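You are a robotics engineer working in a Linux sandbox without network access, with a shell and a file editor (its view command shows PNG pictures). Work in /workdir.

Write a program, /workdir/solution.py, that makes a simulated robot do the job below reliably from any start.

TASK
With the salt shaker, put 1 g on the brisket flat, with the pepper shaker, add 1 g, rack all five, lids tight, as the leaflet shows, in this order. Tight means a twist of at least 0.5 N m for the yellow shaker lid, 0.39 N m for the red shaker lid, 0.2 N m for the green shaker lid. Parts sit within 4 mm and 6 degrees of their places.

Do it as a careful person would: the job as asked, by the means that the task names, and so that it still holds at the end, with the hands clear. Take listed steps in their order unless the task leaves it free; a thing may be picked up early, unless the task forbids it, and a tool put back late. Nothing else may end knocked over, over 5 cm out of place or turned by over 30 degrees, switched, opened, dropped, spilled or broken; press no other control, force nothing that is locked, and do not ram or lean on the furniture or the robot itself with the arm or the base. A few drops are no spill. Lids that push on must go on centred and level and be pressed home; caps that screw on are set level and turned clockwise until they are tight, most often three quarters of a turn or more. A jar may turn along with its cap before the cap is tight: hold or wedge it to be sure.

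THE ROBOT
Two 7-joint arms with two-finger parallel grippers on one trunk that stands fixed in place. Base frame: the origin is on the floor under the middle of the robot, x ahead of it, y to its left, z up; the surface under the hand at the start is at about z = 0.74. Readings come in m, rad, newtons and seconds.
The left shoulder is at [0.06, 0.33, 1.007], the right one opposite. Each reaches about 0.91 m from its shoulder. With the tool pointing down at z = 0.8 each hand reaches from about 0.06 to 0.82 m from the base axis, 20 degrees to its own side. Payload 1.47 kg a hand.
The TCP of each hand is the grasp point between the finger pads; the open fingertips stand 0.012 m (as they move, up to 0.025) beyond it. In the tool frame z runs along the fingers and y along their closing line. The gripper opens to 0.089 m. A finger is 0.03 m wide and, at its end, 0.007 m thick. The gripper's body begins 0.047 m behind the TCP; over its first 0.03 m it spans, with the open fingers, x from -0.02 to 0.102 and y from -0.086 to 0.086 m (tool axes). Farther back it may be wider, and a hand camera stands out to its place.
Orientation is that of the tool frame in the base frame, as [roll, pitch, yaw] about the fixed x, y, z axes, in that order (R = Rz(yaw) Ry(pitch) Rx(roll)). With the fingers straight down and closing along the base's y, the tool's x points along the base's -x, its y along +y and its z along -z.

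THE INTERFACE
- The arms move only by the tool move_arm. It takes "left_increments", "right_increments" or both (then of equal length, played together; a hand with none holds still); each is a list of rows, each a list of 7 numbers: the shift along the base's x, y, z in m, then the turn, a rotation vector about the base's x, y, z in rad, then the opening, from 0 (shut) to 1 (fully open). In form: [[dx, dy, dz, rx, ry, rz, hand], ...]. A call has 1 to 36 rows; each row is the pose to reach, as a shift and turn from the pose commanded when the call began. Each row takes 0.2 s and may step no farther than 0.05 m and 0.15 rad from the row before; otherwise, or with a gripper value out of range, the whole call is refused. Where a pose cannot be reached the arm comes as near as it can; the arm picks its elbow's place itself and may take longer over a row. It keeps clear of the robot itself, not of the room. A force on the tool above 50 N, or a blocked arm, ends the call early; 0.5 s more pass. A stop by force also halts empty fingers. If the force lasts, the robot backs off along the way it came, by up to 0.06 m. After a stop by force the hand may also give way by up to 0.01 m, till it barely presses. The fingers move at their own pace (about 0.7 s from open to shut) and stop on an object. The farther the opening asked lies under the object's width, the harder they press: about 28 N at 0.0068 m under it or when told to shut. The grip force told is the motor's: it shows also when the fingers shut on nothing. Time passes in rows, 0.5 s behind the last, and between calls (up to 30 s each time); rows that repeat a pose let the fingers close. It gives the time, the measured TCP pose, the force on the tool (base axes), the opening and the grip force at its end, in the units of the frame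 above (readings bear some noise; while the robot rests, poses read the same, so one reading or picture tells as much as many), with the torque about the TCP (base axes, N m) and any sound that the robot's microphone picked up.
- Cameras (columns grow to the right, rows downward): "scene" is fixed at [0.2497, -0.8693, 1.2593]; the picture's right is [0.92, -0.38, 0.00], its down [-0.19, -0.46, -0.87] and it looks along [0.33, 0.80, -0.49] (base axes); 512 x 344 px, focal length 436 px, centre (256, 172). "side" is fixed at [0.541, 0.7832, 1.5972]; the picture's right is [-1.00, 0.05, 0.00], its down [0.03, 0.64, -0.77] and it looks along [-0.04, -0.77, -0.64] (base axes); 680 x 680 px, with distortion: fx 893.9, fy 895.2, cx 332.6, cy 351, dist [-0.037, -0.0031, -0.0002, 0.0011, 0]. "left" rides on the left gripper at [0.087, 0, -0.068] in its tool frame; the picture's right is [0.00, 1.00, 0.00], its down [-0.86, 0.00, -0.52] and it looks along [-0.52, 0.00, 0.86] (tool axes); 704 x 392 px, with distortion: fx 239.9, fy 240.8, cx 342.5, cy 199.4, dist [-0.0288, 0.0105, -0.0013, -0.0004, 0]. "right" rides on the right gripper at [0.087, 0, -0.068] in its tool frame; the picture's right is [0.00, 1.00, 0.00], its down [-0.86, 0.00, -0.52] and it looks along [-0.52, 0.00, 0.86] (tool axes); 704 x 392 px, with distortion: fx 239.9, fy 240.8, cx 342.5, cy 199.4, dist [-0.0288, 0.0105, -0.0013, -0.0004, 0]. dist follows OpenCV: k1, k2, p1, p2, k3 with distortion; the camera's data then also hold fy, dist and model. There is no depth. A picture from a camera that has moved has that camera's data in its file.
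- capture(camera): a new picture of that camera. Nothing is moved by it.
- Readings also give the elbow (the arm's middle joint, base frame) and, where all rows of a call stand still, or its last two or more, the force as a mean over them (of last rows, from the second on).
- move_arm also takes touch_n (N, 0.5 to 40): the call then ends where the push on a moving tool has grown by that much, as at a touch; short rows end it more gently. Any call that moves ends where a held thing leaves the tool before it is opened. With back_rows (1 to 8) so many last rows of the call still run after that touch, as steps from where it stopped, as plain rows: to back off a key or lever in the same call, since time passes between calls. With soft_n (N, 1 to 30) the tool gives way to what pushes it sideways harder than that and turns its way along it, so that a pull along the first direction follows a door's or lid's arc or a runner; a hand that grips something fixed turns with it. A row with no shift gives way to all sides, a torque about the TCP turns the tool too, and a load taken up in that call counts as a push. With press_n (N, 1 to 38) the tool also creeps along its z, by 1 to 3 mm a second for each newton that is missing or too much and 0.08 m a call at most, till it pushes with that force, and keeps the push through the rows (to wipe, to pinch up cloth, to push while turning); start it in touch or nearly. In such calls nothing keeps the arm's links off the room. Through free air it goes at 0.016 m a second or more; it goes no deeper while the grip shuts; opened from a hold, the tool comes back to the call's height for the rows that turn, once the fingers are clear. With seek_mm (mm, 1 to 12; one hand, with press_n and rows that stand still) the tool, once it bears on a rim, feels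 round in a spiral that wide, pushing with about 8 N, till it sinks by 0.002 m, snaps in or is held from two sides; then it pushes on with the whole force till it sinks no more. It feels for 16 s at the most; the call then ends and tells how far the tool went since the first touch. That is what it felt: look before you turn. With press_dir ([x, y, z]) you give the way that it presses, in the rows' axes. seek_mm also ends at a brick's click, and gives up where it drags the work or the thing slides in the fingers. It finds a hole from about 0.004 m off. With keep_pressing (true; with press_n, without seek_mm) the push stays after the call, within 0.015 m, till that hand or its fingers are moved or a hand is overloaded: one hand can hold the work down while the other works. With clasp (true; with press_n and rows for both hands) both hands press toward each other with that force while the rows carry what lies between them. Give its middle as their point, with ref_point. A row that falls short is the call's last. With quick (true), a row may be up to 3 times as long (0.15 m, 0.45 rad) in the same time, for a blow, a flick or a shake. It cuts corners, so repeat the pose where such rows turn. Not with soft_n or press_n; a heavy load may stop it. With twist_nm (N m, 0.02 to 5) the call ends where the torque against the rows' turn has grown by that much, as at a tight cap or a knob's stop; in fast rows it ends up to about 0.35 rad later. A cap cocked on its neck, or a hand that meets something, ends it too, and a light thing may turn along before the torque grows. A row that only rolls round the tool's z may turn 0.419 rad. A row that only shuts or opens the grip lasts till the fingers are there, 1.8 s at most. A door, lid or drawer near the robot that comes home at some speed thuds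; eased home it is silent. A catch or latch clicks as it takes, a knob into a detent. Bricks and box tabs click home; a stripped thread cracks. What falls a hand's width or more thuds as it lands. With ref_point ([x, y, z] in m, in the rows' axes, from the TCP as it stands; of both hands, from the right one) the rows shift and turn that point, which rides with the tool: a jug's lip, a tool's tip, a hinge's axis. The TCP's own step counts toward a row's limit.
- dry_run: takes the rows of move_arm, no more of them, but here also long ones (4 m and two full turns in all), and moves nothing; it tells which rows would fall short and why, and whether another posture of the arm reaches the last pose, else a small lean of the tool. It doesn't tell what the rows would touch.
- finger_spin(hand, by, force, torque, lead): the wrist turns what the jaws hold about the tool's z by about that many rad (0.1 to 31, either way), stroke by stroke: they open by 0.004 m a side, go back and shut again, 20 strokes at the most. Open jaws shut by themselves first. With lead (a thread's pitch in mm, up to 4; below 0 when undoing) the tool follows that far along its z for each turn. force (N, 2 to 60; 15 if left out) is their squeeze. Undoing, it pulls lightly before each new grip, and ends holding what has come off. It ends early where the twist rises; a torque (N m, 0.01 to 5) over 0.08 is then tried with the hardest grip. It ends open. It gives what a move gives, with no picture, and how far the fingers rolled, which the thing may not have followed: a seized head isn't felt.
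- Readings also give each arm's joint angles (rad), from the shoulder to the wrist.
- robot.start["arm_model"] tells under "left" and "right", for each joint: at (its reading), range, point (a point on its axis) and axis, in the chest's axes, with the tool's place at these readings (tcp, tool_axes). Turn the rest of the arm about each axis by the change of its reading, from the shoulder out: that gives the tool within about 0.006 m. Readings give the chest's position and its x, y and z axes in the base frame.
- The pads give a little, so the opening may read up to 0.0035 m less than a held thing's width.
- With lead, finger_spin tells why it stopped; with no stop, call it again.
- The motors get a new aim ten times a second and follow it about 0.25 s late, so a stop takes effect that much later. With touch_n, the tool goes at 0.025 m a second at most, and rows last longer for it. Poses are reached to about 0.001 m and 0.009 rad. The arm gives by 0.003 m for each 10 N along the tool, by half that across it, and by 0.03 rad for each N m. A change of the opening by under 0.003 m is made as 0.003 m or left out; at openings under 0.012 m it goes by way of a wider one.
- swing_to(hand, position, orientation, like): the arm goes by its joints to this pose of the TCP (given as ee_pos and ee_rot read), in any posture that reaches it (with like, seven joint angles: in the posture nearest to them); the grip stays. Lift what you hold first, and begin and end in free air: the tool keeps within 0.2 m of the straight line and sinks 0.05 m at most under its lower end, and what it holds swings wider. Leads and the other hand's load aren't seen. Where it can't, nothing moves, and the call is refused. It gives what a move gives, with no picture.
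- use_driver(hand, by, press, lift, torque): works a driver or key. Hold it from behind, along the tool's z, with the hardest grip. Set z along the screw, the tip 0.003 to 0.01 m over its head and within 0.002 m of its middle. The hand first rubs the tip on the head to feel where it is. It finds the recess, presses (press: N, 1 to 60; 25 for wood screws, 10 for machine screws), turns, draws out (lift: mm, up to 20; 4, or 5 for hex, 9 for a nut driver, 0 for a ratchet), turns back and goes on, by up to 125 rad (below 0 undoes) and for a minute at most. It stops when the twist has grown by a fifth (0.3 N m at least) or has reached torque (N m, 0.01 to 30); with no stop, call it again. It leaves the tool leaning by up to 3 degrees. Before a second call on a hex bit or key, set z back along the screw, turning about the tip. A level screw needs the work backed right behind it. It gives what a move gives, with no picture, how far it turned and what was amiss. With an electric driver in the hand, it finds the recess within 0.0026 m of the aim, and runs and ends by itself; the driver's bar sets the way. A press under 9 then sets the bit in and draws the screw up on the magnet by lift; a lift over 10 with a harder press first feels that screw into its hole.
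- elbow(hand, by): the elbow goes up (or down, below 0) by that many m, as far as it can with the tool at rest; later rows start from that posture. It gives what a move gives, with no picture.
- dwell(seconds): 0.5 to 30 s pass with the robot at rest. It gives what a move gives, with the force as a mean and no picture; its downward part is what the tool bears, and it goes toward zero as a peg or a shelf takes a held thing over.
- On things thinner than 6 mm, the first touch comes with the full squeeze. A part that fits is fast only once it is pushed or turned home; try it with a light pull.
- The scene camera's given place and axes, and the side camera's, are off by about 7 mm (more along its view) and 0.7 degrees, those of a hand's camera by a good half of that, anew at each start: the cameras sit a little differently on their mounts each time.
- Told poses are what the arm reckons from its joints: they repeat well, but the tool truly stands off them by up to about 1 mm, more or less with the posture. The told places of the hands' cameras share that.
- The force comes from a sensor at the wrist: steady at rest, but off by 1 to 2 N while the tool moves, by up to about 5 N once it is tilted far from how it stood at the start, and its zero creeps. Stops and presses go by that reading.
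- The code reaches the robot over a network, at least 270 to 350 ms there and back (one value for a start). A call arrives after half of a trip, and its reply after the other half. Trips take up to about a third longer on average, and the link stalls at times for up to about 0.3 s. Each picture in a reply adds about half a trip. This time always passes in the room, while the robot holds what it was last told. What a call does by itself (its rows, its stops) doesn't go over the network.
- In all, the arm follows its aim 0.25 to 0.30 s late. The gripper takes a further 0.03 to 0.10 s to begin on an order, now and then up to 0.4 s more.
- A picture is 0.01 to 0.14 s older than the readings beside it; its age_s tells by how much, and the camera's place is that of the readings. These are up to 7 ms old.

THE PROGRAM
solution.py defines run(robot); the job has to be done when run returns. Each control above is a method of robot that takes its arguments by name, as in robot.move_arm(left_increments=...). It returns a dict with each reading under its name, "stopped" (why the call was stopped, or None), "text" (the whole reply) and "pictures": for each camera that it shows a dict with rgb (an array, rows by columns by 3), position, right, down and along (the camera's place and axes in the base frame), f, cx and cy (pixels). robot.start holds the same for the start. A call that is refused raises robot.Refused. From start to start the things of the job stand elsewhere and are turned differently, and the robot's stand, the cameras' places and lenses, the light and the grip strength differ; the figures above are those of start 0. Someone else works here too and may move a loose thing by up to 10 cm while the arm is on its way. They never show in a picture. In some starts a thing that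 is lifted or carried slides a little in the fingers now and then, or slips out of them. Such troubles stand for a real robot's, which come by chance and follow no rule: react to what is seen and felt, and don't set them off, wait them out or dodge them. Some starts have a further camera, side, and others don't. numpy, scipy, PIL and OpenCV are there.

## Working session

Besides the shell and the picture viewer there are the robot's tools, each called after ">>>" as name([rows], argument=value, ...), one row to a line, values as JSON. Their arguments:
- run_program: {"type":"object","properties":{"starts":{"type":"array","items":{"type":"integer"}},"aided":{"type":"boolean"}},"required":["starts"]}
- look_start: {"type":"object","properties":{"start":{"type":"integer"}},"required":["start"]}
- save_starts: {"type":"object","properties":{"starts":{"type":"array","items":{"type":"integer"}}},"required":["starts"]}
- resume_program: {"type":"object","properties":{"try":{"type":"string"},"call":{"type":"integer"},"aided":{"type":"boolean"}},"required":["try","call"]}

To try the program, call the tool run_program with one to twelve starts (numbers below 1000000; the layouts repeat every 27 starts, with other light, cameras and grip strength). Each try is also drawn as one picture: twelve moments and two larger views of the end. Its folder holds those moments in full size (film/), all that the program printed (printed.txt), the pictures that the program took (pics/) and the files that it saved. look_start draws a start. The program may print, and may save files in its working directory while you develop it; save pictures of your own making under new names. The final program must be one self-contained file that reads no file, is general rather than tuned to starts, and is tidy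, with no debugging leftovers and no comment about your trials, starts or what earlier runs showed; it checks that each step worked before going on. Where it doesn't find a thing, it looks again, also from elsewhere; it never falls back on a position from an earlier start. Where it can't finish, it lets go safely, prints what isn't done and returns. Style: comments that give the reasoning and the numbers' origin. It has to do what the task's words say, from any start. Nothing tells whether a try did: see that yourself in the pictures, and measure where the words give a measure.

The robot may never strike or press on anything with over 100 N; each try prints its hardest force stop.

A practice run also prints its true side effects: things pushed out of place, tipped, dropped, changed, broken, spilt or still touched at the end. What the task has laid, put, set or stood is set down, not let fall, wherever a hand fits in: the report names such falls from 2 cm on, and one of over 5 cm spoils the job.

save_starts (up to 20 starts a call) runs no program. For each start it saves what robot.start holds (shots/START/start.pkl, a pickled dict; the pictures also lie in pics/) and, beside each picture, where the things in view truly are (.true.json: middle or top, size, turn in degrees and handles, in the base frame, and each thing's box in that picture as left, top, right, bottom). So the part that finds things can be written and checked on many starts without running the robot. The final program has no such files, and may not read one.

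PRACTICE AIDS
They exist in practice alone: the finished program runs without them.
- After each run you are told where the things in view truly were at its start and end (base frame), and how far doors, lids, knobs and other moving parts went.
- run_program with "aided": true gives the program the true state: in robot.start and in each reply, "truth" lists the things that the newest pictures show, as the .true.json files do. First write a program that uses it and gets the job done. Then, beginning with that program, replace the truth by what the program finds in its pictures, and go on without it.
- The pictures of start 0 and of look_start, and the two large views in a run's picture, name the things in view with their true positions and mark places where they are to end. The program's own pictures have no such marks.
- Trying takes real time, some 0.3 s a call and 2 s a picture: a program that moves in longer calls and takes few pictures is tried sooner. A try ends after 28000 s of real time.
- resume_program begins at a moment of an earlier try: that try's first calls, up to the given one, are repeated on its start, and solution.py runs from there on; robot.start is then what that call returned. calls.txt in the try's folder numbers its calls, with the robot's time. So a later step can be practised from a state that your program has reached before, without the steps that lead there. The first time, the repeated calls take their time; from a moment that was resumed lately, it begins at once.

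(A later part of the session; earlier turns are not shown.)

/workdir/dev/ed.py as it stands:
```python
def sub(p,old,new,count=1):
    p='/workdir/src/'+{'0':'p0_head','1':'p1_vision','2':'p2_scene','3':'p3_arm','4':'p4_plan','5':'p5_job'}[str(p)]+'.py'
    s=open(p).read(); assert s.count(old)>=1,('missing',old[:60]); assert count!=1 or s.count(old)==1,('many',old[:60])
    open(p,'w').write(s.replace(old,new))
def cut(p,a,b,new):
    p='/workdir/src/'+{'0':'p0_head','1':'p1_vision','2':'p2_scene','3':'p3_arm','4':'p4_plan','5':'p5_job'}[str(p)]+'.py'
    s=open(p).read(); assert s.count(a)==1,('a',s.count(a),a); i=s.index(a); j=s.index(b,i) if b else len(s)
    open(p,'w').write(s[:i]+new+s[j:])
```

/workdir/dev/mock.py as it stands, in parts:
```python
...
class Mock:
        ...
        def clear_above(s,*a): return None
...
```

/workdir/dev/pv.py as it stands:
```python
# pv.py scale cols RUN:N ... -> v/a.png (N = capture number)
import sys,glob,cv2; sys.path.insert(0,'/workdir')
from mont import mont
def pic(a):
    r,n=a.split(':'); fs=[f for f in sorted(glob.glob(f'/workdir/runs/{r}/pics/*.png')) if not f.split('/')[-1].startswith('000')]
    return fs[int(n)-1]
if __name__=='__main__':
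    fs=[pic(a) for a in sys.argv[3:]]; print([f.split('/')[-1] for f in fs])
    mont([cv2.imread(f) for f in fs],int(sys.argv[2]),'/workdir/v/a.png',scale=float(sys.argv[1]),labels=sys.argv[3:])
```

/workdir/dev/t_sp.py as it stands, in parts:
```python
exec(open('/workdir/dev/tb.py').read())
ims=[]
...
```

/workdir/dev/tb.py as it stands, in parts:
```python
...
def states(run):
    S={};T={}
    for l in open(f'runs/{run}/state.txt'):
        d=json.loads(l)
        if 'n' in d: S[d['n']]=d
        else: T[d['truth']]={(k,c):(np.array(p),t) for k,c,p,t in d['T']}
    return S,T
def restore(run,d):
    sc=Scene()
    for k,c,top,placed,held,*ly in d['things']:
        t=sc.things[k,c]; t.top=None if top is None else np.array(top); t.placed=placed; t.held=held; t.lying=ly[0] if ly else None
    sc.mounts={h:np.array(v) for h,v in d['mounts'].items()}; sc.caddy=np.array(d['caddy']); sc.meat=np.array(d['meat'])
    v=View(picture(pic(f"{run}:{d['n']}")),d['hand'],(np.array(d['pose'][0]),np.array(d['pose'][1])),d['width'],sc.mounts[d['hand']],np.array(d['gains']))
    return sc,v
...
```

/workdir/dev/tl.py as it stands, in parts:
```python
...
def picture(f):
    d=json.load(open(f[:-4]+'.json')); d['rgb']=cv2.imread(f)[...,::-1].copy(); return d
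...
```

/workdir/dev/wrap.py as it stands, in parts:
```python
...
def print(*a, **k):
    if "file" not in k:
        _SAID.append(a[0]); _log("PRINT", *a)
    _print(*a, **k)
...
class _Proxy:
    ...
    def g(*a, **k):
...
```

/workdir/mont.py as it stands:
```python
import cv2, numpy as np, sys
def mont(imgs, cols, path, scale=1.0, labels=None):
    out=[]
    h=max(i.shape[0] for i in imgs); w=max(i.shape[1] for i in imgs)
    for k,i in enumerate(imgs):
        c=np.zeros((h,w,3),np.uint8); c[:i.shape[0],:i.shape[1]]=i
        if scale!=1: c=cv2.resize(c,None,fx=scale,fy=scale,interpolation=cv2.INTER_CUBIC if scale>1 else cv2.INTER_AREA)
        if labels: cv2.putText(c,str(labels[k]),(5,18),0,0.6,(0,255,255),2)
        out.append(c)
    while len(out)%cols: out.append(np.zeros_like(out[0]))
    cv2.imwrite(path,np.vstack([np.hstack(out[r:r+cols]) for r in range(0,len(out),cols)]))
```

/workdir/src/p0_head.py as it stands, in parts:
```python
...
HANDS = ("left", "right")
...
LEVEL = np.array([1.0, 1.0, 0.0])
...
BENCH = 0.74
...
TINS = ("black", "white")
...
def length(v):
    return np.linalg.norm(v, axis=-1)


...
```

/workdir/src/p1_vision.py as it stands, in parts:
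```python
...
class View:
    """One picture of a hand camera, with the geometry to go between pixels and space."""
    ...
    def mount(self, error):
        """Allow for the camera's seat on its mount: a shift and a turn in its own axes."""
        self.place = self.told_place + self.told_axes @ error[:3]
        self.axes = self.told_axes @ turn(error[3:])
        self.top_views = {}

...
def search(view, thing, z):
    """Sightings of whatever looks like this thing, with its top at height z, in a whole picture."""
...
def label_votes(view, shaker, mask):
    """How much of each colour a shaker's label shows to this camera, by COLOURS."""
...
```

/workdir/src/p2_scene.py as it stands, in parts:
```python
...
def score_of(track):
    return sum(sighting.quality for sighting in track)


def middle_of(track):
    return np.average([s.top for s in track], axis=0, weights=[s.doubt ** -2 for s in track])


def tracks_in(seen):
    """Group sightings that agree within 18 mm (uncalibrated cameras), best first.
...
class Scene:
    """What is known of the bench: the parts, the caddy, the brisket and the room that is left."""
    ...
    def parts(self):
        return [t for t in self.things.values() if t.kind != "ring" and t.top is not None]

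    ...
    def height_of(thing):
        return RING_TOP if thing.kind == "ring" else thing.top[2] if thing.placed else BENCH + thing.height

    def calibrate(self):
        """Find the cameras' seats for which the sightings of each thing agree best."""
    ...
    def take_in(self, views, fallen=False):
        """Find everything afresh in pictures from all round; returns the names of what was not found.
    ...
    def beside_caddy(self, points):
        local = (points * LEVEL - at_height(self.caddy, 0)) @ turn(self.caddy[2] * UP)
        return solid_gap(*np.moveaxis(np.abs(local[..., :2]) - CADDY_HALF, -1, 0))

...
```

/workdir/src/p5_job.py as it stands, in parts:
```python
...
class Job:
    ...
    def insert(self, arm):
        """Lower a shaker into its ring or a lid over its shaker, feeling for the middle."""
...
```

View /workdir/v/a.png

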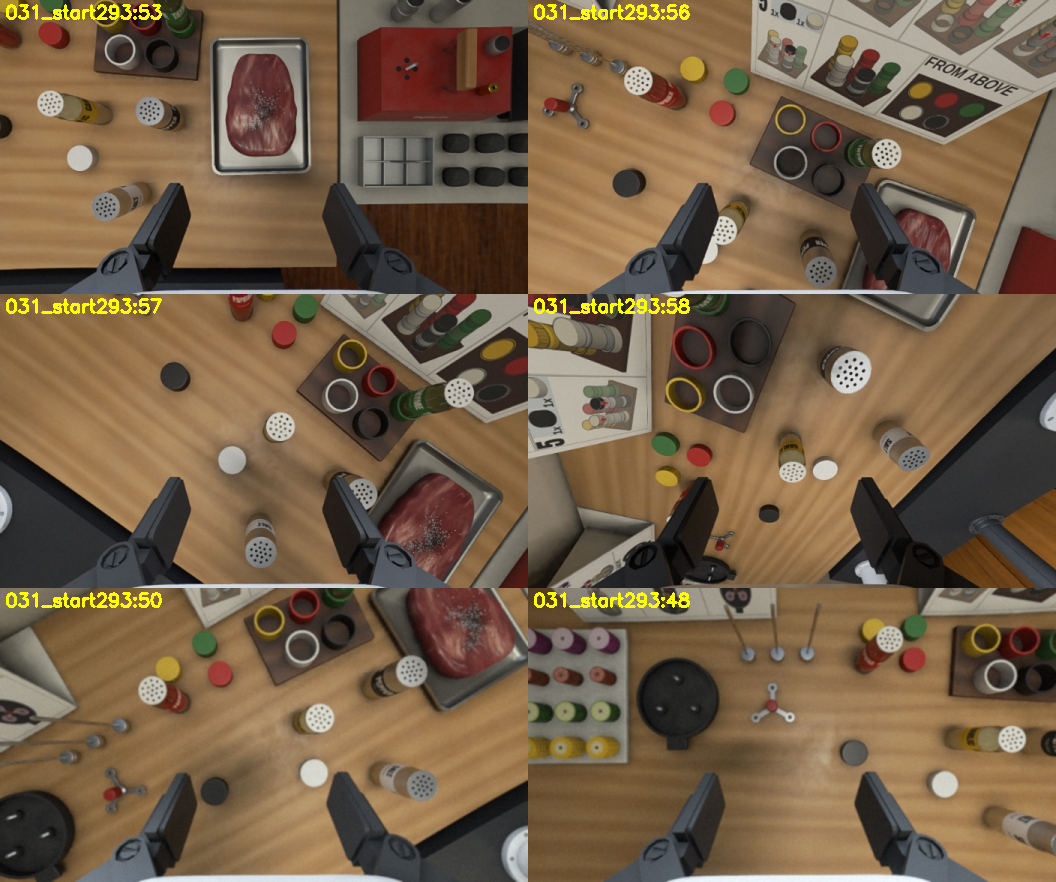

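```bash
cd /workdir && cat > dev/t_ta.py <<'E'
exec(open('/workdir/dev/tb.py').read())
from pv import pic
def replay(run,ns):
    S,T=states(run); sc,_=restore(run,S[ns[0]]); views=[restore(run,S[n])[1] for n in ns]
    return sc,views,T
def show(sc,views):
    exposed=[t for t in sc.exposed() if t.kind=='shaker']; done=set()
    for t in exposed:
        look=(t.colour in TINS,t.placed)
        if look in done: continue
        done.add(look)
        for tr in tracks_in([s for v in views for s in search(v,t,sc.height_of(t))]):
            print(look,(middle_of(tr)*1e3).round(),len(tr),round(score_of(tr),1),'spread',np.round(1e3*np.std([s.top[:2] for s in tr],0),1))
if 't_ta' in sys.argv[0]:
    run=sys.argv[1]; a,b=map(int,sys.argv[2:4])
    sc,views,T=replay(run,list(range(a,b+1))); show(sc,views)
    print({k[1]:(v[0]*1e3).round() for n in range(a,b+1) for k,v in T[n].items() if k[0]=='shaker'})
E
python3 dev/t_ta.py 031_start293 48 59; python3 dev/t_ta.py 031_start293 48 71
```

```text
(False, True) [535. -64. 852.] 9 8.6 spread [ 3.5 10.2]
(False, True) [693. 132. 852.] 6 6.0 spread [3.1 6.8]
(False, True) [ 525. -222.  852.] 6 5.8 spread [ 4.  10.3]
(False, True) [ 721. -246.  852.] 4 4.0 spread [0.1 0.3]
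(False, True) [ 374. -145.  852.] 4 4.0 spread [3.6 6.5]
(False, False) [533. -63. 840.] 10 9.6 spread [0.2 0.3]
(False, False) [696. 132. 840.] 6 6.0 spread [0.2 0.3]
(False, False) [ 726. -248.  840.] 5 4.6 spread [3.5 7.8]
(False, False) [ 522. -227.  840.] 2 1.9 spread [0.8 0.2]
(False, False) [ 365. -152.  840.] 2 1.7 spread [1.7 0.8]
(True, False) [ 522. -224.  835.] 6 5.8 spread [0.3 0.4]
(True, False) [ 361. -149.  835.] 5 5.0 spread [0.3 0.3]
(True, False) [ 726. -245.  835.] 3 3.0 spread [3.2 9.2]
(True, False) [532. -61. 835.] 2 1.6 spread [0.6 5.7]
(True, False) [699. 132. 835.] 2 1.6 spread [0.  2.4]
{'white': array([ 362., -148.,  834.]), 'black': array([ 522., -223.,  834.]), 'yellow': array([533., -63., 840.]), 'red': array([697., 133., 840.]), 'green': array([ 721., -245.,  852.])}
(False, True) [533. -64. 852.] 19 18.6 spread [3.5 9.6]
(False, True) [692. 132. 852.] 13 13.0 spread [3.1 7.4]
(False, True) [ 523. -222.  852.] 13 12.2 spread [ 4.3 10. ]
(False, True) [ 370. -147.  852.] 10 10.0 spread [4.7 9. ]
(False, True) [ 721. -246.  852.] 8 8.0 spread [0.3 0.3]
(False, False) [533. -63. 840.] 20 19.6 spread [0.2 0.3]
(False, False) [696. 132. 840.] 13 13.0 spread [0.2 0.2]
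(False, False) [ 727. -248.  840.] 9 8.6 spread [3.5 7.5]
(False, False) [ 521. -225.  840.] 6 5.6 spread [0.8 2.7]
(False, False) [ 364. -151.  840.] 4 3.5 spread [1.7 3.1]
(True, False) [ 522. -224.  835.] 13 12.4 spread [0.3 0.4]
(True, False) [ 361. -149.  835.] 10 10.0 spread [0.3 0.3]
(True, False) [533. -63. 835.] 7 6.1 spread [1.3 5.1]
(True, False) [ 728. -250.  835.] 6 6.0 spread [5.8 8.7]
(True, False) [698. 131. 835.] 7 6.0 spread [0.8 3.6]
(True, False) [ 732. -236.  835.] 2 2.0 spread [0.9 2. ]
{'white': array([ 362., -148.,  834.]), 'black': array([ 522., -223.,  834.]), 'yellow': array([533., -63., 840.]), 'red': array([697., 133., 840.]), 'green': array([ 721., -245.,  852.])}
```

```bash
cd /workdir && awk '/> take salt/{f=1} f' runs/031_start287/log.txt | grep -vE 'capture|meat_sighting' | sed 's/caddy \[.*//' | cut -c1-520 | awk '/> survey/{s++} s<1 || /take_in|lying|stand_up|make_room/' | head -30; grep -h 'capture' runs/031_start287/log.txt | awk '{printf "%s%s ",substr($3,1,1),$4}' | cut -c1-300
```

```text
> take salt shaker _ t75
> reach_for salt shaker _ t75
< transfer Hold(right lean 0 az 24 ret 0.0 cost 0.00) cpu 2.4
  42 swin r n0 t99.5 p[545.8,-114.4,965.0] F[0.1,0.0,0.1] M[0.0,0.0,-0.02] w88.8    q[0.4,0.21,0.02,1.79,-0.0,1.15,0.0]
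  43 move r n2 t101.5 p[544.7,-112.5,965.0] F[0.0,0.2,0.3] M[-0.04,-0.01,-0.01] w88.8    
  look  wh.l[-0,-0,0] gr.r[-1,1,0] bl.r[-0,0,0] wh.r[-1,0,0] ye.s[-1,0,-0] bl.s[-1,0,0] wh.s[-1,-0,0]  cpu 0.1
  45 move r n4 t103.8 p[544.4,-113.7,871.2] F[0.2,0.1,0.0] M[-0.02,0.02,-0.02] w64.0    
  look  wh.l[-0,-0,0] bl.r[-1,0,0] wh.r[-1,0,0] wh.s[-1,-0,0]  cpu 0.2
  47 move r n11 t107.5 p[545.4,-113.3,822.9] F[-0.2,-0.1,-0.3] M[0.0,-0.03,-0.01] w64.0 {'touch_n': 4}   
< reach_for Hold(right lean 0 az 24 ret 0.0 cost 0.00) cpu 2.7
  48 move r n1 t109.5 p[545.6,-113.5,823.2] F[0.0,-0.3,-0.2] M[0.02,-0.02,-0.01] w48.0    
  49 move r n7 t111.5 p[544.8,-113.4,934.9] F[-0.3,-0.4,0.0] M[0.07,-0.05,-0.02] w0.0  stopped in row 6 (right hand): the held thing left the tool; the commanded pose is now the measured one  
! take: the salt shaker slipped out of the fingers
PRINT Trouble: the salt shaker slipped out of the fingers
> clear_hands t112
  take_in missing ['salt shaker'] cpu 7.2 {'thyme shaker': '[652.0,199.0,840.0]', 'paprika shaker': '[678.0,17.0,840.0]', 'garlic shaker': '[441.0,-18.0,840.0]', 'pepper shaker': '[355.0,-155.0,835.0]', 'salt shaker': '[544.0,-114.0,835.0]', 'green lid': '[769.0,28.0,757.0]', 'red lid': '[673.0,125.0,757.0]', 'yellow lid': '[770.0,110.0,757.0]', 'black lid': '[582.0,113.0,757.0]', 'white lid': '[522.0,-13.0,757.0]'} lying {} None 
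  take_in missing [] cpu 20.1 {'thyme shaker': '[652.0,199.0,840.0]', 'paprika shaker': '[678.0,17.0,840.0]', 'garlic shaker': '[441.0,-18.0,840.0]', 'pepper shaker': '[355.0,-155.0,835.0]', 'salt shaker': '[592.0,-231.0,766.0]', 'green lid': '[769.0,28.0,757.0]', 'red lid': '[673.0,126.0,757.0]', 'yellow lid': '[770.0,110.0,757.0]', 'black lid': '[582.0,113.0,757.0]', 'white lid': '[522.0,-13.0,757.0]'} lying {'salt shaker': 300} None 
> stand_up salt shaker t260
> make_room salt shaker _ t260
< lying_hold None cpu 0.0
< lying_hold None cpu 0.0
< lying_hold None cpu 0.0
! stand_up: no hand gets at the fallen salt shaker
  take_in missing ['salt shaker'] cpu 5.7 {'thyme shaker': '[652.0,199.0,840.0]', 'paprika shaker': '[678.0,17.0,840.0]', 'garlic shaker': '[441.0,-18.0,840.0]', 'pepper shaker': '[355.0,-155.0,835.0]', 'salt shaker': '[592.0,-231.0,766.0]', 'green lid': '[769.0,28.0,757.0]', 'red lid': '[673.0,125.0,757.0]', 'yellow lid': '[770.0,110.0,757.0]', 'black lid': '[582.0,113.0,757.0]', 'white lid': '[522.0,-13.0,757.0]'} lying {'salt shaker': 300} None 
  take_in missing [] cpu 20.0 {'thyme shaker': '[652.0,199.0,840.0]', 'paprika shaker': '[678.0,17.0,840.0]', 'garlic shaker': '[441.0,-18.0,840.0]', 'pepper shaker': '[355.0,-155.0,835.0]', 'salt shaker': '[592.0,-231.0,766.0]', 'green lid': '[769.0,28.0,757.0]', 'red lid': '[673.0,126.0,757.0]', 'yellow lid': '[770.0,110.0,757.0]', 'black lid': '[582.0,113.0,757.0]', 'white lid': '[522.0,-13.0,757.0]'} lying {'salt shaker': 300} None 
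> stand_up salt shaker t418
> make_room salt shaker _ t418
< lying_hold None cpu 0.0
< lying_hold None cpu 0.0
< lying_hold None cpu 0.0
l#1 l#2 l#3 l#4 l#5 r#6 r#7 r#8 r#9 r#10 r#11 r#12 r#13 r#14 r#15 l#16 l#17 l#18 l#19 l#20 r#21 r#22 r#23 r#24 r#25 r#26 r#27 l#28 l#29 l#30 l#31 l#32 r#33 r#34 r#35 r#36 r#37 r#38 r#39 l#40 l#41 l#42 l#43 l#44 r#45 r#46 r#47 r#48 r#49 r#50 r#51 l#52 l#53 l#54 l#55 l#56 r#57 r#58 r#59 r#60 r#61 r#62
```

```bash
cd /workdir && for d in runs/02[3-9]_* runs/03*; do [ -f $d/log.txt ] && grep -B4 -h 'slipped out' $d/log.txt | grep -E '^ +[0-9]+ move|^! ' | grep -B2 '^!' | grep -v '^--' | awk -v d=${d#runs/} '/^!/{print d, a, "|", b, "|", $0; a=""; b=""; next} {a=b; b=$4" "$6" "$9}' ; done | cut -c1-200
```

```text
023_start35 n1 p[376.0,-116.9,793.2] w49.3 | n7 p[376.2,-116.0,965.0] w28.0 | ! take: the salt shaker slipped out of the fingers
024_start61 n1 p[547.6,-97.1,829.0] w42.3 | n7 p[548.2,-98.1,936.3] w0.0 | ! take: the thyme shaker slipped out of the fingers
024_start61 n1 p[375.3,-176.7,823.2] w49.2 | n7 p[375.0,-176.7,905.2] w0.0 | ! take: the pepper shaker slipped out of the fingers
026_start103 n1 p[495.2,53.7,829.4] w42.9 | n7 p[494.8,53.7,915.5] w0.0 | ! take: the paprika shaker slipped out of the fingers
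026_start83 n1 p[464.9,-148.0,793.5] w50.4 | n7 p[465.5,-147.6,964.5] w0.0 | ! take: the salt shaker slipped out of the fingers
027_start129 n1 p[445.5,10.7,792.5] w49.1 | n7 p[445.1,10.8,928.9] w0.0 | ! take: the salt shaker slipped out of the fingers
029_start124 n1 p[410.6,-66.5,794.0] w48.8 | n7 p[409.7,-66.2,964.4] w25.0 | ! take: the salt shaker slipped out of the fingers
030_start233 n1 p[359.0,-156.7,793.1] w48.8 | n7 p[358.8,-157.3,919.4] w0.0 | ! take: the pepper shaker slipped out of the fingers
030_start233 n4 p[414.4,-171.9,852.2] w46.8 | n18 p[414.9,-172.3,837.1] w40.4 | ! set_down: the pepper shaker slipped out of the fingers
030_start259 n1 p[466.4,-319.6,793.1] w48.6 | n7 p[465.6,-319.9,929.3] w0.0 | ! take: the pepper shaker slipped out of the fingers
031_start273 n1 p[606.4,331.3,829.7] w43.1 | n7 p[606.7,331.0,908.4] w0.0 | ! take: the garlic shaker slipped out of the fingers
031_start279 n1 p[459.2,-159.2,792.7] w49.2 | n7 p[460.3,-159.0,965.6] w16.4 | ! take: the pepper shaker slipped out of the fingers
031_start287 n1 p[545.6,-113.5,823.2] w48.0 | n7 p[544.8,-113.4,934.9] w0.0 | ! take: the salt shaker slipped out of the fingers
031_start289 n1 p[769.7,98.8,827.5] w42.3 | n7 p[752.9,92.8,905.6] w0.0 | ! take: the thyme shaker slipped out of the fingers
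031_start293 n1 p[691.6,129.0,829.5] w43.2 | n7 p[692.3,129.9,905.0] w0.0 | ! take: the paprika shaker slipped out of the fingers
031_start295 n1 p[525.3,-184.2,823.6] w49.1 | n7 p[524.2,-183.6,964.8] w2.9 | ! take: the salt shaker slipped out of the fingers
031_start295 n1 p[534.3,-151.7,823.6] w48.4 | n7 p[532.8,-151.1,922.0] w0.0 | ! take: the salt shaker slipped out of the fingers
```

```bash
cd /workdir && cat dev/m_lay.py; echo ------; cat dev/m_drop.py; echo ------; cat dev/t_st.py | head -40
```

```text
def _main(job):
    job.survey([arm.view(job.scene.mounts[arm.hand], job.robot.start) for arm in job.arms])
    sc, pl = job.scene, job.planner
    rng = np.random.default_rng(int(abs(sc.caddy[0]) * 1e6))
    laid = 0
    order = ["red", "black", "white", "green", "yellow"] if rng.random() < 0.6 else ["black", "green", "yellow", "red", "white"]
    for c in order:
        t = sc.things["shaker", c]
        def plan():
            return min((h for arm in job.arms for h in pl.holds(arm, t, t.top, SIDE_LEANS[:1], depth=0.045)), key=lambda h: h.cost, default=None)
        if laid >= 2 or not plan():
            continue
        try:
            arm = job.take(t, plan)
            for _ in range(300):
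                az = rng.uniform(-np.pi, np.pi)
                top = np.array([rng.uniform(0.38, 0.65), rng.uniform(-0.3, 0.3), BENCH + t.radius + 0.003])
                hold = Hold(arm, t, arm.lean - np.pi / 2, az, arm.grasp, 0.0, False, 0.0)
                t.lying = az
                route = hold.route(top)
                t.lying = None
                pts = np.concatenate([hand_points(0.07), load_points(t, arm.grasp, arm.lean)])
                if pl.gap(along(route, 0.02, 0.2) + route[:1], pts) > 0.004 and arm.chain.follows(route):
                    path = pl.carry(arm, load_points(t, arm.grasp, arm.lean), arm.pose, route[-1])
                    if path and arm.can_follow(path + route[::-1]):
                        break
            else:
                job.clear_hands()
                continue
            arm.move(path + [route[1]])
            arm.move([route[0]], step=0.005, touch_n=3)
            arm.way_out = route[1:]
            job.let_go(arm)
            t.top, t.lying = top, az
            _log("LAID", t.name, _r(top), round(az / DEG))
            laid += 1
        except Trouble as e:
            print("T", e)
    first = [1]
    def action():
        if first:
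            first.pop()
            raise Trouble("test")
    job.attempt(action, None)
------
def _main(job):
    job.survey([arm.view(job.scene.mounts[arm.hand], job.robot.start) for arm in job.arms])
    sc = job.scene
    rng = np.random.default_rng(int(abs(sc.caddy[0]) * 1e6))
    near = lambda cs, kind: sorted((sc.things[kind, c] for c in cs), key=lambda t: t.top[0] + 0.15 * rng.random())[0]
    for thing, tilt in ((near(COLOURS, "lid"), 0.0), (near(JARS, "shaker"), 0.6), (sc.things["shaker", TINS[rng.integers(2)]], 0.6)):
        try:
            arm = job.take(thing, lambda: job.planner.transfer(thing, thing.top, False, job.busy))
            way = heading(rng.uniform(0, 2 * np.pi))
            up = arm.pose
            if tilt:
                arm.move([shifted(spun(up, up[0], tilt * way), -0.04 * UP * (up[0][0] < 0.62))])
            arm.forget_load()
            arm.grip(FULL_OPEN)
            arm.move([up])
        except Trouble as e:
            print("T", e)
    for arm in job.arms:
        for place, azimuth, lean in SURVEY[arm.hand]:
            job.travel(arm, (np.array(place), tool_axes(azimuth * DEG, lean * DEG)))
            arm.move([arm.aim], FULL_OPEN)
            _state(job, arm)
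            arm.view(sc.mounts[arm.hand])
            print(_json.dumps({"raw": _PICS[0], "T": [t for t in _LAST[0].get("truth") or [] if "shaker" in t["name"]]}), file=_STATE, flush=True)
------
exec(open('/workdir/dev/tl.py').read())
M=pickle.load(open('dev/mounts.pkl','rb'))
import collections
stat=collections.defaultdict(list); crops=[];labs=[]
kinds=sys.argv[1].split(',')
for s in (0,2,5,14):
    P=parts(s)
    for f in sorted(glob.glob(f'runs/010_start{s}/pics/*t.png')):
        v=load(f); v.mount(M[s][v.hand])
        for t in P:
            if t.kind not in kinds: continue
            m=v.clear_of([o for o in P if o is not t and o.kind=='shaker' and length(o.top-v.place)<length(t.top-v.place)])
            top,match,vis=fit_top(v,t,t.top,m)
            if vis<0.9: continue
            ff=face_fits(v,t,top,v.clear)
            # radial offset of edges
            off,outw,mix=outline_of(v,t,top,UP); e,n,fd=v.edges(top+off,outw,UP,mix,2.0)
            sc=np.sum((v.pixels(top+off+1e-3*outw)-v.pixels(top+off))*n,1)
            d=np.median((np.sum((e-v.pixels(top+off))*n,1)/sc)[fd]) if fd.any() else np.nan
            stat[t.kind,t.colour].append((match,ff,d,length(top-t.top)*1e3))
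            if match<0.68 or not ff:
                px=v.pixels(t.top); im=cv2.getRectSubPix(np.clip(v.rgb,0,255).astype(np.uint8)[...,::-1].copy(),(80,80),tuple(px))
                im=cv2.resize(im,None,fx=2,fy=2,interpolation=cv2.INTER_CUBIC)
                for p in v.pixels(top+off): cv2.circle(im,tuple(np.int32((p-px+40)*2)),0,(255,0,255),1)
                crops.append(im); labs.append(f'{s}{t.colour[0]} {match:.2f} {int(ff)}')
for k,L in stat.items():
    L=np.array(L,float); print(k,len(L),'match',np.percentile(L[:,0],[10,50]).round(2),'face',L[:,1].mean().round(2),'dr mm',np.nanpercentile(L[:,2],[25,50,75]).round(2),'err',np.percentile(L[:,3],[50,90]).round(2))
print(len(crops))
mont(crops[:60],10,'v/a.png',labels=labs)
```

```bash
cd /workdir && python3 - <<'E'
import sys; sys.path.insert(0,'dev')
from ed import sub,cut
sub(2,'''def score_of(track):
    return sum(sighting.quality for sighting in track)
''','''def score_of(track, tolerance=np.inf):
    """How well a thing was seen; sightings that are out by more than the tolerance count for little."""
    middle = np.median([s.top for s in track], axis=0)
    return sum(s.quality / (1 + (length(s.top - middle) / tolerance) ** 2) for s in track)
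''')
cut(2,'''        found, sieves = {}, {}
''','''        for thing, track in found.items():
            thing.top, thing.lying''','''        shakers = [thing for thing in exposed if thing.kind == "shaker"]
        # The coloured things come first, since they calibrate the cameras for the look-alike sieves.
        tracks = {thing: self._tracks_of(thing, views) for thing in exposed if thing not in shakers}
        found = {thing: tracks[thing][0] for thing in tracks if tracks[thing]}
        self._learn_from(found, views)
        sieves = self._tell_apart(shakers, views)
        self._learn_from(sieves, views)
        found.update(sieves)
''')
sub(2,'''    def _find_fallen(self, views, thing, lost):''','''    def _tracks_of(self, thing, views):
        return tracks_in([sighting for view in views for sighting in search(view, thing, self.height_of(thing))])

    def _learn_from(self, found, views):
        self.tracks += found.values()
        self.open_tracks = {}
        self.calibrate()
        for view in views:
            view.mount(self.mounts[view.hand])

    def _find_fallen(self, views, thing, lost):''')
cut(2,'''    @staticmethod
    def _tell_apart(''','''        worth = np.zeros(''','''    def _tell_apart(self, shakers, views):
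        """Share the sieves out among the shakers by their size and height, and the colours of the labels below."""
        sieves = [(track, shaker) for shaker in {(s.radius, s.placed): s for s in shakers}.values()
                  for track in self._tracks_of(shaker, views)
                  # From some sides an empty ring passes for a sieve.
                  if shaker.placed or self.caddy is None or self.beside_caddy(middle_of(track)) > 0]
        # A sieve is found at wrong heights too, but only at its true one do the pictures agree within 2 mm.
        bodies = {}
        for track, shaker in sorted(sieves, key=lambda pair: -score_of(pair[0], 0.002)):
            body = replace(shaker, top=middle_of(track), lying=None)
            if all(length((body.top - other.top) * LEVEL) > 0.04 for other in bodies):
                bodies[body] = track
''')
sub(2,'''            votes = sum(label_votes(view, body, view.clear_above(BENCH, others)) for view, others in zip(views, nearer))
''','''            votes = sum(label_votes(view, body, view.clear_above(BENCH, hiding)) for view, hiding in zip(views, nearer))
''')
E
sed -n '/def take_in/,/def _place_caddy/p' src/p2_scene.py
cat > dev/t_sv.py <<'E'
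exec(open('/workdir/dev/tb.py').read())
from pv import pic
import re
_ta=Scene._tell_apart
def surveys(run):
    L=open(f'runs/{run}/log.txt').read().split('\n'); cur=None; out=[]
    for l in L:
        if l.startswith('> survey'): cur=[]
        m=re.search(r'capture \w+ #(\d+)',l)
        if m and cur is not None: cur.append(int(m[1]))
        if 'take_in missing' in l and cur: out.append(list(cur)); cur=None
    return out
for d in [d for p in sys.argv[1:] for d in sorted(glob.glob('runs/'+p))]:
    run=d.split('/')[1]; S,T=states(run)
    for ns in surveys(run)[:3]:
        first=S[ns[0]]['caddy'] is None
        if first:
            sc=Scene(); views=[]; g={h:None for h in HANDS}
            for n in ns:
                s=S[n]; v=View(picture(pic(f'{run}:{n}')),s['hand'],(np.array(s['pose'][0]),np.array(s['pose'][1])),s['width'],np.zeros(6),g[s['hand']]); g[s['hand']]=v.gains; views.append(v)
        else:
            sc=restore(run,S[ns[0]])[0]; views=[restore(run,S[n])[1] for n in ns]
        sc._map_room=lambda v: None; sc.find_meat=lambda v: True
        sv=[]
        def ta(self,shakers,views):
            r=_ta(self,shakers,views); sv.extend(f"{t.colour[0:2]}{len(tr)}/{score_of(tr,0.002):.1f}" for t,tr in r.items()); return r
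        Scene._tell_apart=ta
        miss=sc.take_in(views)
        TT={k:v for n in ns for k,v in T.get(n,{}).items()}
        err={t.name:round(float(length((t.top-TT[t.kind,t.colour][0])*LEVEL))*1e3,1) for t in sc.parts() if (t.kind,t.colour) in TT and t.name not in miss}
        print(run,ns[0],miss,'maxerr',max(err.values(),default=None),' '.join(sv),{k:v for k,v in err.items() if v>3} or '',flush=True)
E
(OMP_NUM_THREADS=1 timeout 570 python3 dev/t_sv.py '031_*' '029_*' > v/sv1.txt 2>&1 & OMP_NUM_THREADS=1 timeout 570 python3 dev/t_sv.py '026_*' '030_*' '027_*' > v/sv2.txt 2>&1; wait); cat v/sv1.txt v/sv2.txt | sed 's/_start/:/'
```

```text
    def take_in(self, views, fallen=False):
        """Find everything afresh in pictures from all round; returns the names of what was not found.

        With `fallen`, shakers that do not show upright are looked for on their sides.
        """
        exposed = [thing for thing in self.exposed() if not thing.faint]
        shakers = [thing for thing in exposed if thing.kind == "shaker"]
        # The coloured things come first, since they calibrate the cameras for the look-alike sieves.
        tracks = {thing: self._tracks_of(thing, views) for thing in exposed if thing not in shakers}
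        found = {thing: tracks[thing][0] for thing in tracks if tracks[thing]}
        self._learn_from(found, views)
        sieves = self._tell_apart(shakers, views)
        self._learn_from(sieves, views)
        found.update(sieves)
        for thing, track in found.items():
            thing.top, thing.lying = middle_of(track), None
        lost = [thing for thing in exposed if thing not in found and thing.kind != "ring"]
        missing = [thing.name for thing in lost if not (fallen and self._find_fallen(views, thing, lost))]
        if not self._place_caddy(list(found)):
            missing.append("caddy")
        lid = self.things["lid", "black"]
        if lid.faint and not any(self._shows_lid(view, lid) for view in views):
            missing.append(lid.name)
        if not self.find_meat(views) and self.meat is None:
            missing.append("brisket")
        if not missing:
            self._map_room(views)
        return missing

    def _tracks_of(self, thing, views):
        return tracks_in([sighting for view in views for sighting in search(view, thing, self.height_of(thing))])

    def _learn_from(self, found, views):
        self.tracks += found.values()
        self.open_tracks = {}
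        self.calibrate()
        for view in views:
            view.mount(self.mounts[view.hand])

    def _find_fallen(self, views, thing, lost):
        if thing.kind != "shaker" or thing.placed or self.room is None:
            return False
        floor = COARSE.at(BENCH)
        # It lies near where it left the hand, on bare bench; the bench's dark edge is at x = 0.3.
        allowed = ((length(floor - thing.top) < 0.3) & (self.room[..., 2] > 0.01) & (self.beside_caddy(floor) > 0.01)
                   & (floor[..., 0] > 0.32))
        fit = find_lying(views, thing, [part for part in self.parts() if part not in lost], allowed)
        if fit:
            thing.top, thing.lying = fit
        return bool(fit)

    def _tell_apart(self, shakers, views):
        """Share the sieves out among the shakers by their size and height, and the colours of the labels below."""
        sieves = [(track, shaker) for shaker in {(s.radius, s.placed): s for s in shakers}.values()
                  for track in self._tracks_of(shaker, views)
                  # From some sides an empty ring passes for a sieve.
                  if shaker.placed or self.caddy is None or self.beside_caddy(middle_of(track)) > 0]
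        # A sieve is found at wrong heights too, but only at its true one do the pictures agree within 2 mm.
        bodies = {}
        for track, shaker in sorted(sieves, key=lambda pair: -score_of(pair[0], 0.002)):
            body = replace(shaker, top=middle_of(track), lying=None)
            if all(length((body.top - other.top) * LEVEL) > 0.04 for other in bodies):
                bodies[body] = track
        worth = np.zeros((len(shakers), len(bodies)))
        for column, (body, track) in enumerate(bodies.items()):
            nearer = [[other for other in bodies if len(bodies[other]) > 2
                       and length(other.top - view.place) < length(body.top - view.place)] for view in views]
            votes = sum(label_votes(view, body, view.clear_above(BENCH, hiding)) for view, hiding in zip(views, nearer))
            for row, shaker in enumerate(shakers):
                if (shaker.radius, shaker.placed) == (body.radius, body.placed):
                    share = votes[COLOURS.index(shaker.colour)] / (votes.sum() + 0.2)
                    worth[row, column] = min(2.4 * score_of(track) / len(views), 1) + 2 * share
        tracks = list(bodies.values())
        return {shakers[row]: tracks[column] for row, column in zip(*linear_sum_assignment(worth, maximize=True))
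                if worth[row, column] > 0.6}

    def _place_caddy(self, seen):
031:270 1 [] maxerr 2.0 gr6/5.4 re10/9.1 ye6/4.9 bl8/6.6 wh5/4.0 
031:273 1 [] maxerr 1.6 gr2/2.0 re4/3.1 ye4/3.0 bl7/5.2 wh6/5.0 
031:273 58 [] maxerr 1.0 gr9/6.5 re11/8.0 ye4/3.3 bl7/5.0 wh6/5.1 
031:277 1 [] maxerr 1.6 gr11/9.2 re9/7.0 ye6/5.5 bl6/4.7 wh5/3.6 
031:279 1 [] maxerr 1.5 gr3/2.5 re6/5.7 ye5/4.5 bl7/5.7 wh8/7.2 
031:279 31 [] maxerr 1.5 gr3/2.7 re6/5.7 ye5/4.3 bl9/7.6 wh7/6.0 
031:282 1 [] maxerr 2.0 gr4/3.1 re2/2.0 ye4/3.4 bl5/2.9 wh6/5.1 
031:282 14 [] maxerr 1.8 gr3/2.9 re2/1.9 ye4/3.4 bl5/3.5 wh6/5.6 
031:285 1 [] maxerr 1.4 gr3/1.7 re6/5.5 ye4/3.7 bl9/5.8 wh11/8.2 
031:287 1 [] maxerr 1.2 gr6/5.8 re8/7.4 ye6/5.3 bl6/5.7 wh10/8.9 
031:287 16 ['salt shaker'] maxerr 1.5 gr6/5.6 re7/6.7 ye6/5.6 bl6/5.6 
031:287 40 ['salt shaker'] maxerr 1.4 gr6/5.8 re7/6.7 ye6/5.5 bl6/5.7 
031:289 1 [] maxerr 2.2 gr6/5.3 re4/3.7 ye8/6.3 bl9/7.4 wh3/2.7 
031:289 39 [] maxerr 2.2 gr6/5.2 re4/3.6 ye7/5.6 bl9/7.2 wh3/2.8 
031:293 1 [] maxerr 1.4 gr9/8.1 re6/5.8 ye10/8.8 bl5/4.7 wh5/4.6 
031:293 48 [] maxerr 1.7 gr4/3.7 re6/5.7 ye10/8.7 bl6/5.2 wh5/4.6 
031:293 72 [] maxerr 1.7 gr5/4.2 re6/5.7 ye10/8.7 bl6/5.4 wh5/4.6 
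031:294 1 [] maxerr 1.7 gr6/5.2 re11/9.4 ye8/6.4 bl6/4.9 wh8/6.3 
031:294 25 [] maxerr 1.7 gr6/5.2 re11/9.4 ye8/5.9 bl6/5.1 wh7/5.5 
031:295 1 [] maxerr 1.4 gr6/5.5 re7/5.8 ye8/6.5 bl7/6.0 wh8/6.8 
031:295 87 [] maxerr 1.7 bl6/5.2 wh9/8.1 
031:295 101 [] maxerr 1.6 bl6/5.1 wh9/7.6 
031:296 1 [] maxerr 1.4 gr6/5.8 re4/3.4 ye6/5.4 bl11/8.6 wh7/6.4 
029:108 1 [] maxerr 1.5 gr6/5.7 re11/9.9 ye8/5.8 bl9/6.9 wh6/4.9 
029:113 1 [] maxerr 1.7 gr4/3.8 re9/7.8 ye7/6.6 bl8/7.3 wh11/10.3 
029:117 1 [] maxerr 1.4 gr3/2.6 re6/5.6 ye5/4.1 bl7/4.2 wh8/5.7 
029:124 1 [] maxerr 1.9 gr4/3.4 re8/6.4 ye6/5.4 bl3/2.7 wh5/4.5 
029:124 37 ['salt shaker'] maxerr 1.9 gr5/3.7 re8/6.1 ye7/5.8 bl3/2.5 
029:124 62 ['salt shaker'] maxerr 1.9 gr4/3.5 re8/6.4 ye7/5.9 bl3/2.7 
029:125 1 [] maxerr 1.7 gr6/5.4 re7/6.4 ye6/4.4 bl6/4.9 wh11/8.4 
029:126 1 [] maxerr 0.9 gr4/2.3 re6/4.4 ye3/2.9 bl7/6.0 wh10/8.1 
029:127 1 [] maxerr 2.1 gr6/4.9 re4/3.5 ye6/5.3 bl9/7.1 wh3/2.3 
029:152 1 [] maxerr 1.3 gr6/5.4 re8/7.1 ye6/5.2 bl6/5.2 wh10/8.6 
029:179 1 [] maxerr 1.2 gr6/5.6 re8/7.4 ye6/5.5 bl6/5.8 wh9/8.1 
029:206 1 [] maxerr 1.5 gr6/5.8 re7/6.6 ye5/4.5 bl5/4.7 wh10/8.4 
029:233 1 [] maxerr 0.8 gr6/5.5 re8/7.1 ye6/5.2 bl6/5.2 wh10/8.3 
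029:260 1 [] maxerr 1.1 gr6/5.5 re9/7.9 ye5/4.6 bl5/4.7 wh10/8.9 
026:100 1 [] maxerr 2.1 gr6/4.9 re4/3.6 ye7/6.1 bl9/7.4 wh4/3.5 
026:100 12 [] maxerr 2.2 gr6/5.1 re4/3.5 ye7/6.1 bl9/7.4 wh3/2.6 
026:100 23 [] maxerr 2.1 gr6/5.0 re4/3.5 ye7/6.0 bl9/7.2 wh3/2.6 
026:102 1 [] maxerr 1.4 gr6/5.0 re6/5.6 ye8/6.7 bl8/7.4 wh6/4.9 
026:103 1 [] maxerr 1.9 gr4/3.6 re7/5.9 ye4/3.3 bl8/7.4 wh9/7.5 
026:103 33 [] maxerr 1.9 gr6/5.6 re7/6.2 ye4/3.5 bl8/7.3 wh7/5.8 
026:35 1 [] maxerr 1.2 gr5/4.8 re5/4.8 ye6/5.2 bl6/5.4 wh7/6.3 
026:61 1 [] maxerr 1.1 gr10/9.0 re8/6.7 ye7/5.9 bl6/5.5 wh5/3.8 
026:81 1 [] maxerr 1.2 gr6/5.7 re9/8.4 ye8/6.6 bl7/6.0 wh5/4.5 
026:83 1 [] maxerr 1.5 gr4/3.9 re5/4.5 ye9/7.6 bl5/4.0 wh8/6.7 
026:83 18 [] maxerr 1.8 gr4/3.8 re5/4.3 ye9/8.0 bl6/4.7 wh5/4.2 
026:86 1 [] maxerr 0.9 gr5/4.6 re9/7.9 ye7/6.9 bl7/6.6 wh10/9.5 
026:94 1 [] maxerr 1.1 gr10/8.4 re4/3.4 ye7/6.3 bl4/3.0 wh6/4.7 
026:97 1 [] maxerr 1.5 gr4/2.8 re7/5.9 ye6/4.4 bl3/2.4 wh4/3.1 
026:98 1 [] maxerr 1.5 gr6/5.5 re8/7.2 ye5/4.8 bl6/5.5 wh10/8.5 
026:98 12 [] maxerr 1.4 gr6/5.6 re8/7.5 ye5/4.5 bl6/5.4 wh10/8.6 
026:98 23 [] maxerr 1.3 gr6/5.5 re8/7.3 ye5/4.7 bl6/5.4 wh10/8.3 
026:99 1 [] maxerr 0.7 gr4/2.2 re5/4.1 ye3/2.9 bl7/6.4 wh9/7.0 
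030:233 1 [] maxerr 0.8 gr6/5.5 re8/7.1 ye6/5.4 bl6/5.2 wh10/8.3 
030:233 25 [] maxerr 0.9 gr6/5.5 re8/7.4 ye6/5.2 bl6/5.6 wh10/8.4 
030:233 85 [] maxerr 1.0 gr6/5.5 re8/7.3 ye6/5.2 bl7/5.9 wh10/8.3 
030:243 1 [] maxerr 1.5 gr6/5.5 re10/8.8 ye6/5.0 bl7/5.8 wh5/4.4 
030:245 1 [] maxerr 1.3 gr3/2.8 re5/4.1 ye11/8.4 bl5/3.7 wh9/7.0 
030:248 1 [] maxerr 1.3 gr5/3.9 re9/6.4 ye6/4.8 bl8/6.8 wh11/8.6 
030:251 1 [] maxerr 1.0 gr5/4.3 re5/4.7 ye6/4.9 bl7/5.4 wh7/5.5 
030:252 1 [] maxerr 1.6 gr3/2.6 re6/5.7 ye5/4.3 bl7/5.2 wh8/6.3 
030:256 1 [] maxerr 1.0 gr10/8.8 re6/5.5 ye7/6.7 bl3/2.9 wh7/6.2 
030:259 1 [] maxerr 248.6 gr4/3.2 re8/6.2 ye6/5.3 bl2/0.5 wh4/3.8 {'pepper shaker': 248.6}
030:259 19 [] maxerr 1.1 gr4/3.3 re8/6.6 ye5/4.5 bl4/3.2 wh4/3.6 
030:261 1 [] maxerr 1.3 gr4/2.3 re5/4.5 ye3/2.9 bl7/6.4 wh10/8.4 
030:262 1 [] maxerr 1.6 gr6/4.9 re4/3.0 ye8/6.5 bl8/6.4 wh4/3.1 
030:264 1 [] maxerr 1.5 gr6/4.6 re6/4.6 ye8/6.3 bl9/7.1 wh6/4.6 
030:266 1 [] maxerr 1.6 gr10/8.7 re6/5.5 ye11/9.9 bl5/4.7 wh5/4.8 
027:108 1 [] maxerr 1.6 gr6/5.7 re10/9.5 ye9/6.9 bl8/7.1 wh6/4.5 
027:110 1 [] maxerr 2.2 gr3/3.0 re5/3.8 ye11/9.7 bl6/5.6 wh9/7.9 
027:113 1 [] maxerr 1.7 gr4/3.8 re9/7.7 ye7/6.6 bl8/7.4 wh11/10.4 
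027:116 1 [] maxerr 0.8 gr5/4.4 re5/4.7 ye6/5.2 bl7/6.6 wh8/6.8 
027:117 1 [] maxerr 1.3 gr3/2.6 re6/5.7 ye5/4.1 bl7/3.9 wh8/5.6 
027:121 1 [] maxerr 1.6 gr10/8.6 re5/4.7 ye6/5.4 bl4/3.4 wh8/6.0 
027:124 1 [] maxerr 1.9 gr4/3.1 re7/5.6 ye6/5.2 bl3/2.5 wh5/4.3 
027:125 1 [] maxerr 1.7 gr6/5.2 re7/6.5 ye6/4.6 bl6/5.0 wh10/8.0 
027:126 1 [] maxerr 0.8 gr4/2.5 re6/4.6 ye3/3.0 bl7/6.2 wh10/8.2 
027:127 1 [] maxerr 2.1 gr6/4.8 re4/3.4 ye6/5.1 bl9/6.9 wh3/2.3 
027:129 1 [] maxerr 1.1 gr6/4.9 re7/5.4 ye7/5.8 bl10/7.6 wh6/4.8 
027:131 1 [] maxerr 1.7 gr9/7.9 re6/5.4 ye11/9.2 bl6/4.8 wh6/5.0 
```

```bash
cd /workdir && cat > dev/t_ta2.py <<'E'
exec(open('/workdir/dev/tb.py').read())
from pv import pic
run=sys.argv[1]; S,T=states(run); sc=Scene(); views=[]; g={h:None for h in HANDS}
for n in range(1,13):
    s=S[n]
    if s['caddy'] is not None: break
    v=View(picture(pic(f'{run}:{n}')),s['hand'],(np.array(s['pose'][0]),np.array(s['pose'][1])),s['width'],np.zeros(6),g[s['hand']]); g[s['hand']]=v.gains; views.append(v); v.n=n
_t=Scene._tracks_of
def t(self,thing,views):
    r=_t(self,thing,views)
    if thing.kind=='shaker':
        for tr in r: print(thing.name,(middle_of(tr)*1e3).round(),len(tr),round(score_of(tr),1),round(score_of(tr,0.002),1),[(s.hand[0],((s.top-middle_of(tr))*1e3).round()[:2].tolist()) for s in tr] if len(tr)<5 else '')
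    return r
Scene._tracks_of=t
print(sc.take_in(views)); print({k[1]:(v[0]*1e3).round() for n in range(1,13) for k,v in T[n].items() if k[0]=='shaker'})
E
python3 dev/t_ta2.py 030_start259;  python3 dev/pv.py 0.6 3 030_start259:{6,7,8,9,10,11,12} 031_start282:{1,2,3,4,5}
```

```text
garlic shaker [ 532. -169.  840.] 8 7.4 6.2 
garlic shaker [566. 235. 840.] 6 5.6 5.3 
garlic shaker [876. 158. 840.] 4 4.0 3.2 [('l', [-1.0, 0.0]), ('l', [-0.0, 1.0]), ('l', [1.0, -0.0]), ('r', [2.0, 0.0])]
salt shaker [412. -63. 835.] 4 4.0 3.8 [('l', [0.0, 0.0]), ('r', [0.0, 0.0]), ('r', [-0.0, 1.0]), ('r', [0.0, -0.0])]
salt shaker [ 466. -318.  835.] 3 2.6 2.3 [('l', [-0.0, 1.0]), ('r', [0.0, 0.0]), ('r', [-1.0, -0.0])]
salt shaker [ 533. -165.  835.] 2 1.9 1.5 [('r', [1.0, -0.0]), ('r', [-1.0, 1.0])]
salt shaker [ 665. -169.  835.] 2 1.7 0.5 [('r', [-4.0, 1.0]), ('r', [2.0, -1.0])]
salt shaker [883. 163. 835.] 2 1.6 0.6 [('l', [-0.0, -1.0]), ('r', [0.0, 4.0])]
[]
{'white': array([412., -64., 834.]), 'black': array([ 466., -318.,  834.]), 'yellow': array([566., 234., 840.]), 'red': array([ 532., -169.,  840.]), 'green': array([876., 157., 840.])}
['025_right.png', '028_right.png', '032_right.png', '036_right.png', '039_right.png', '043_right.png', '047_right.png', '005_left.png', '009_left.png', '012_left.png', '016_left.png', '020_left.png']
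```

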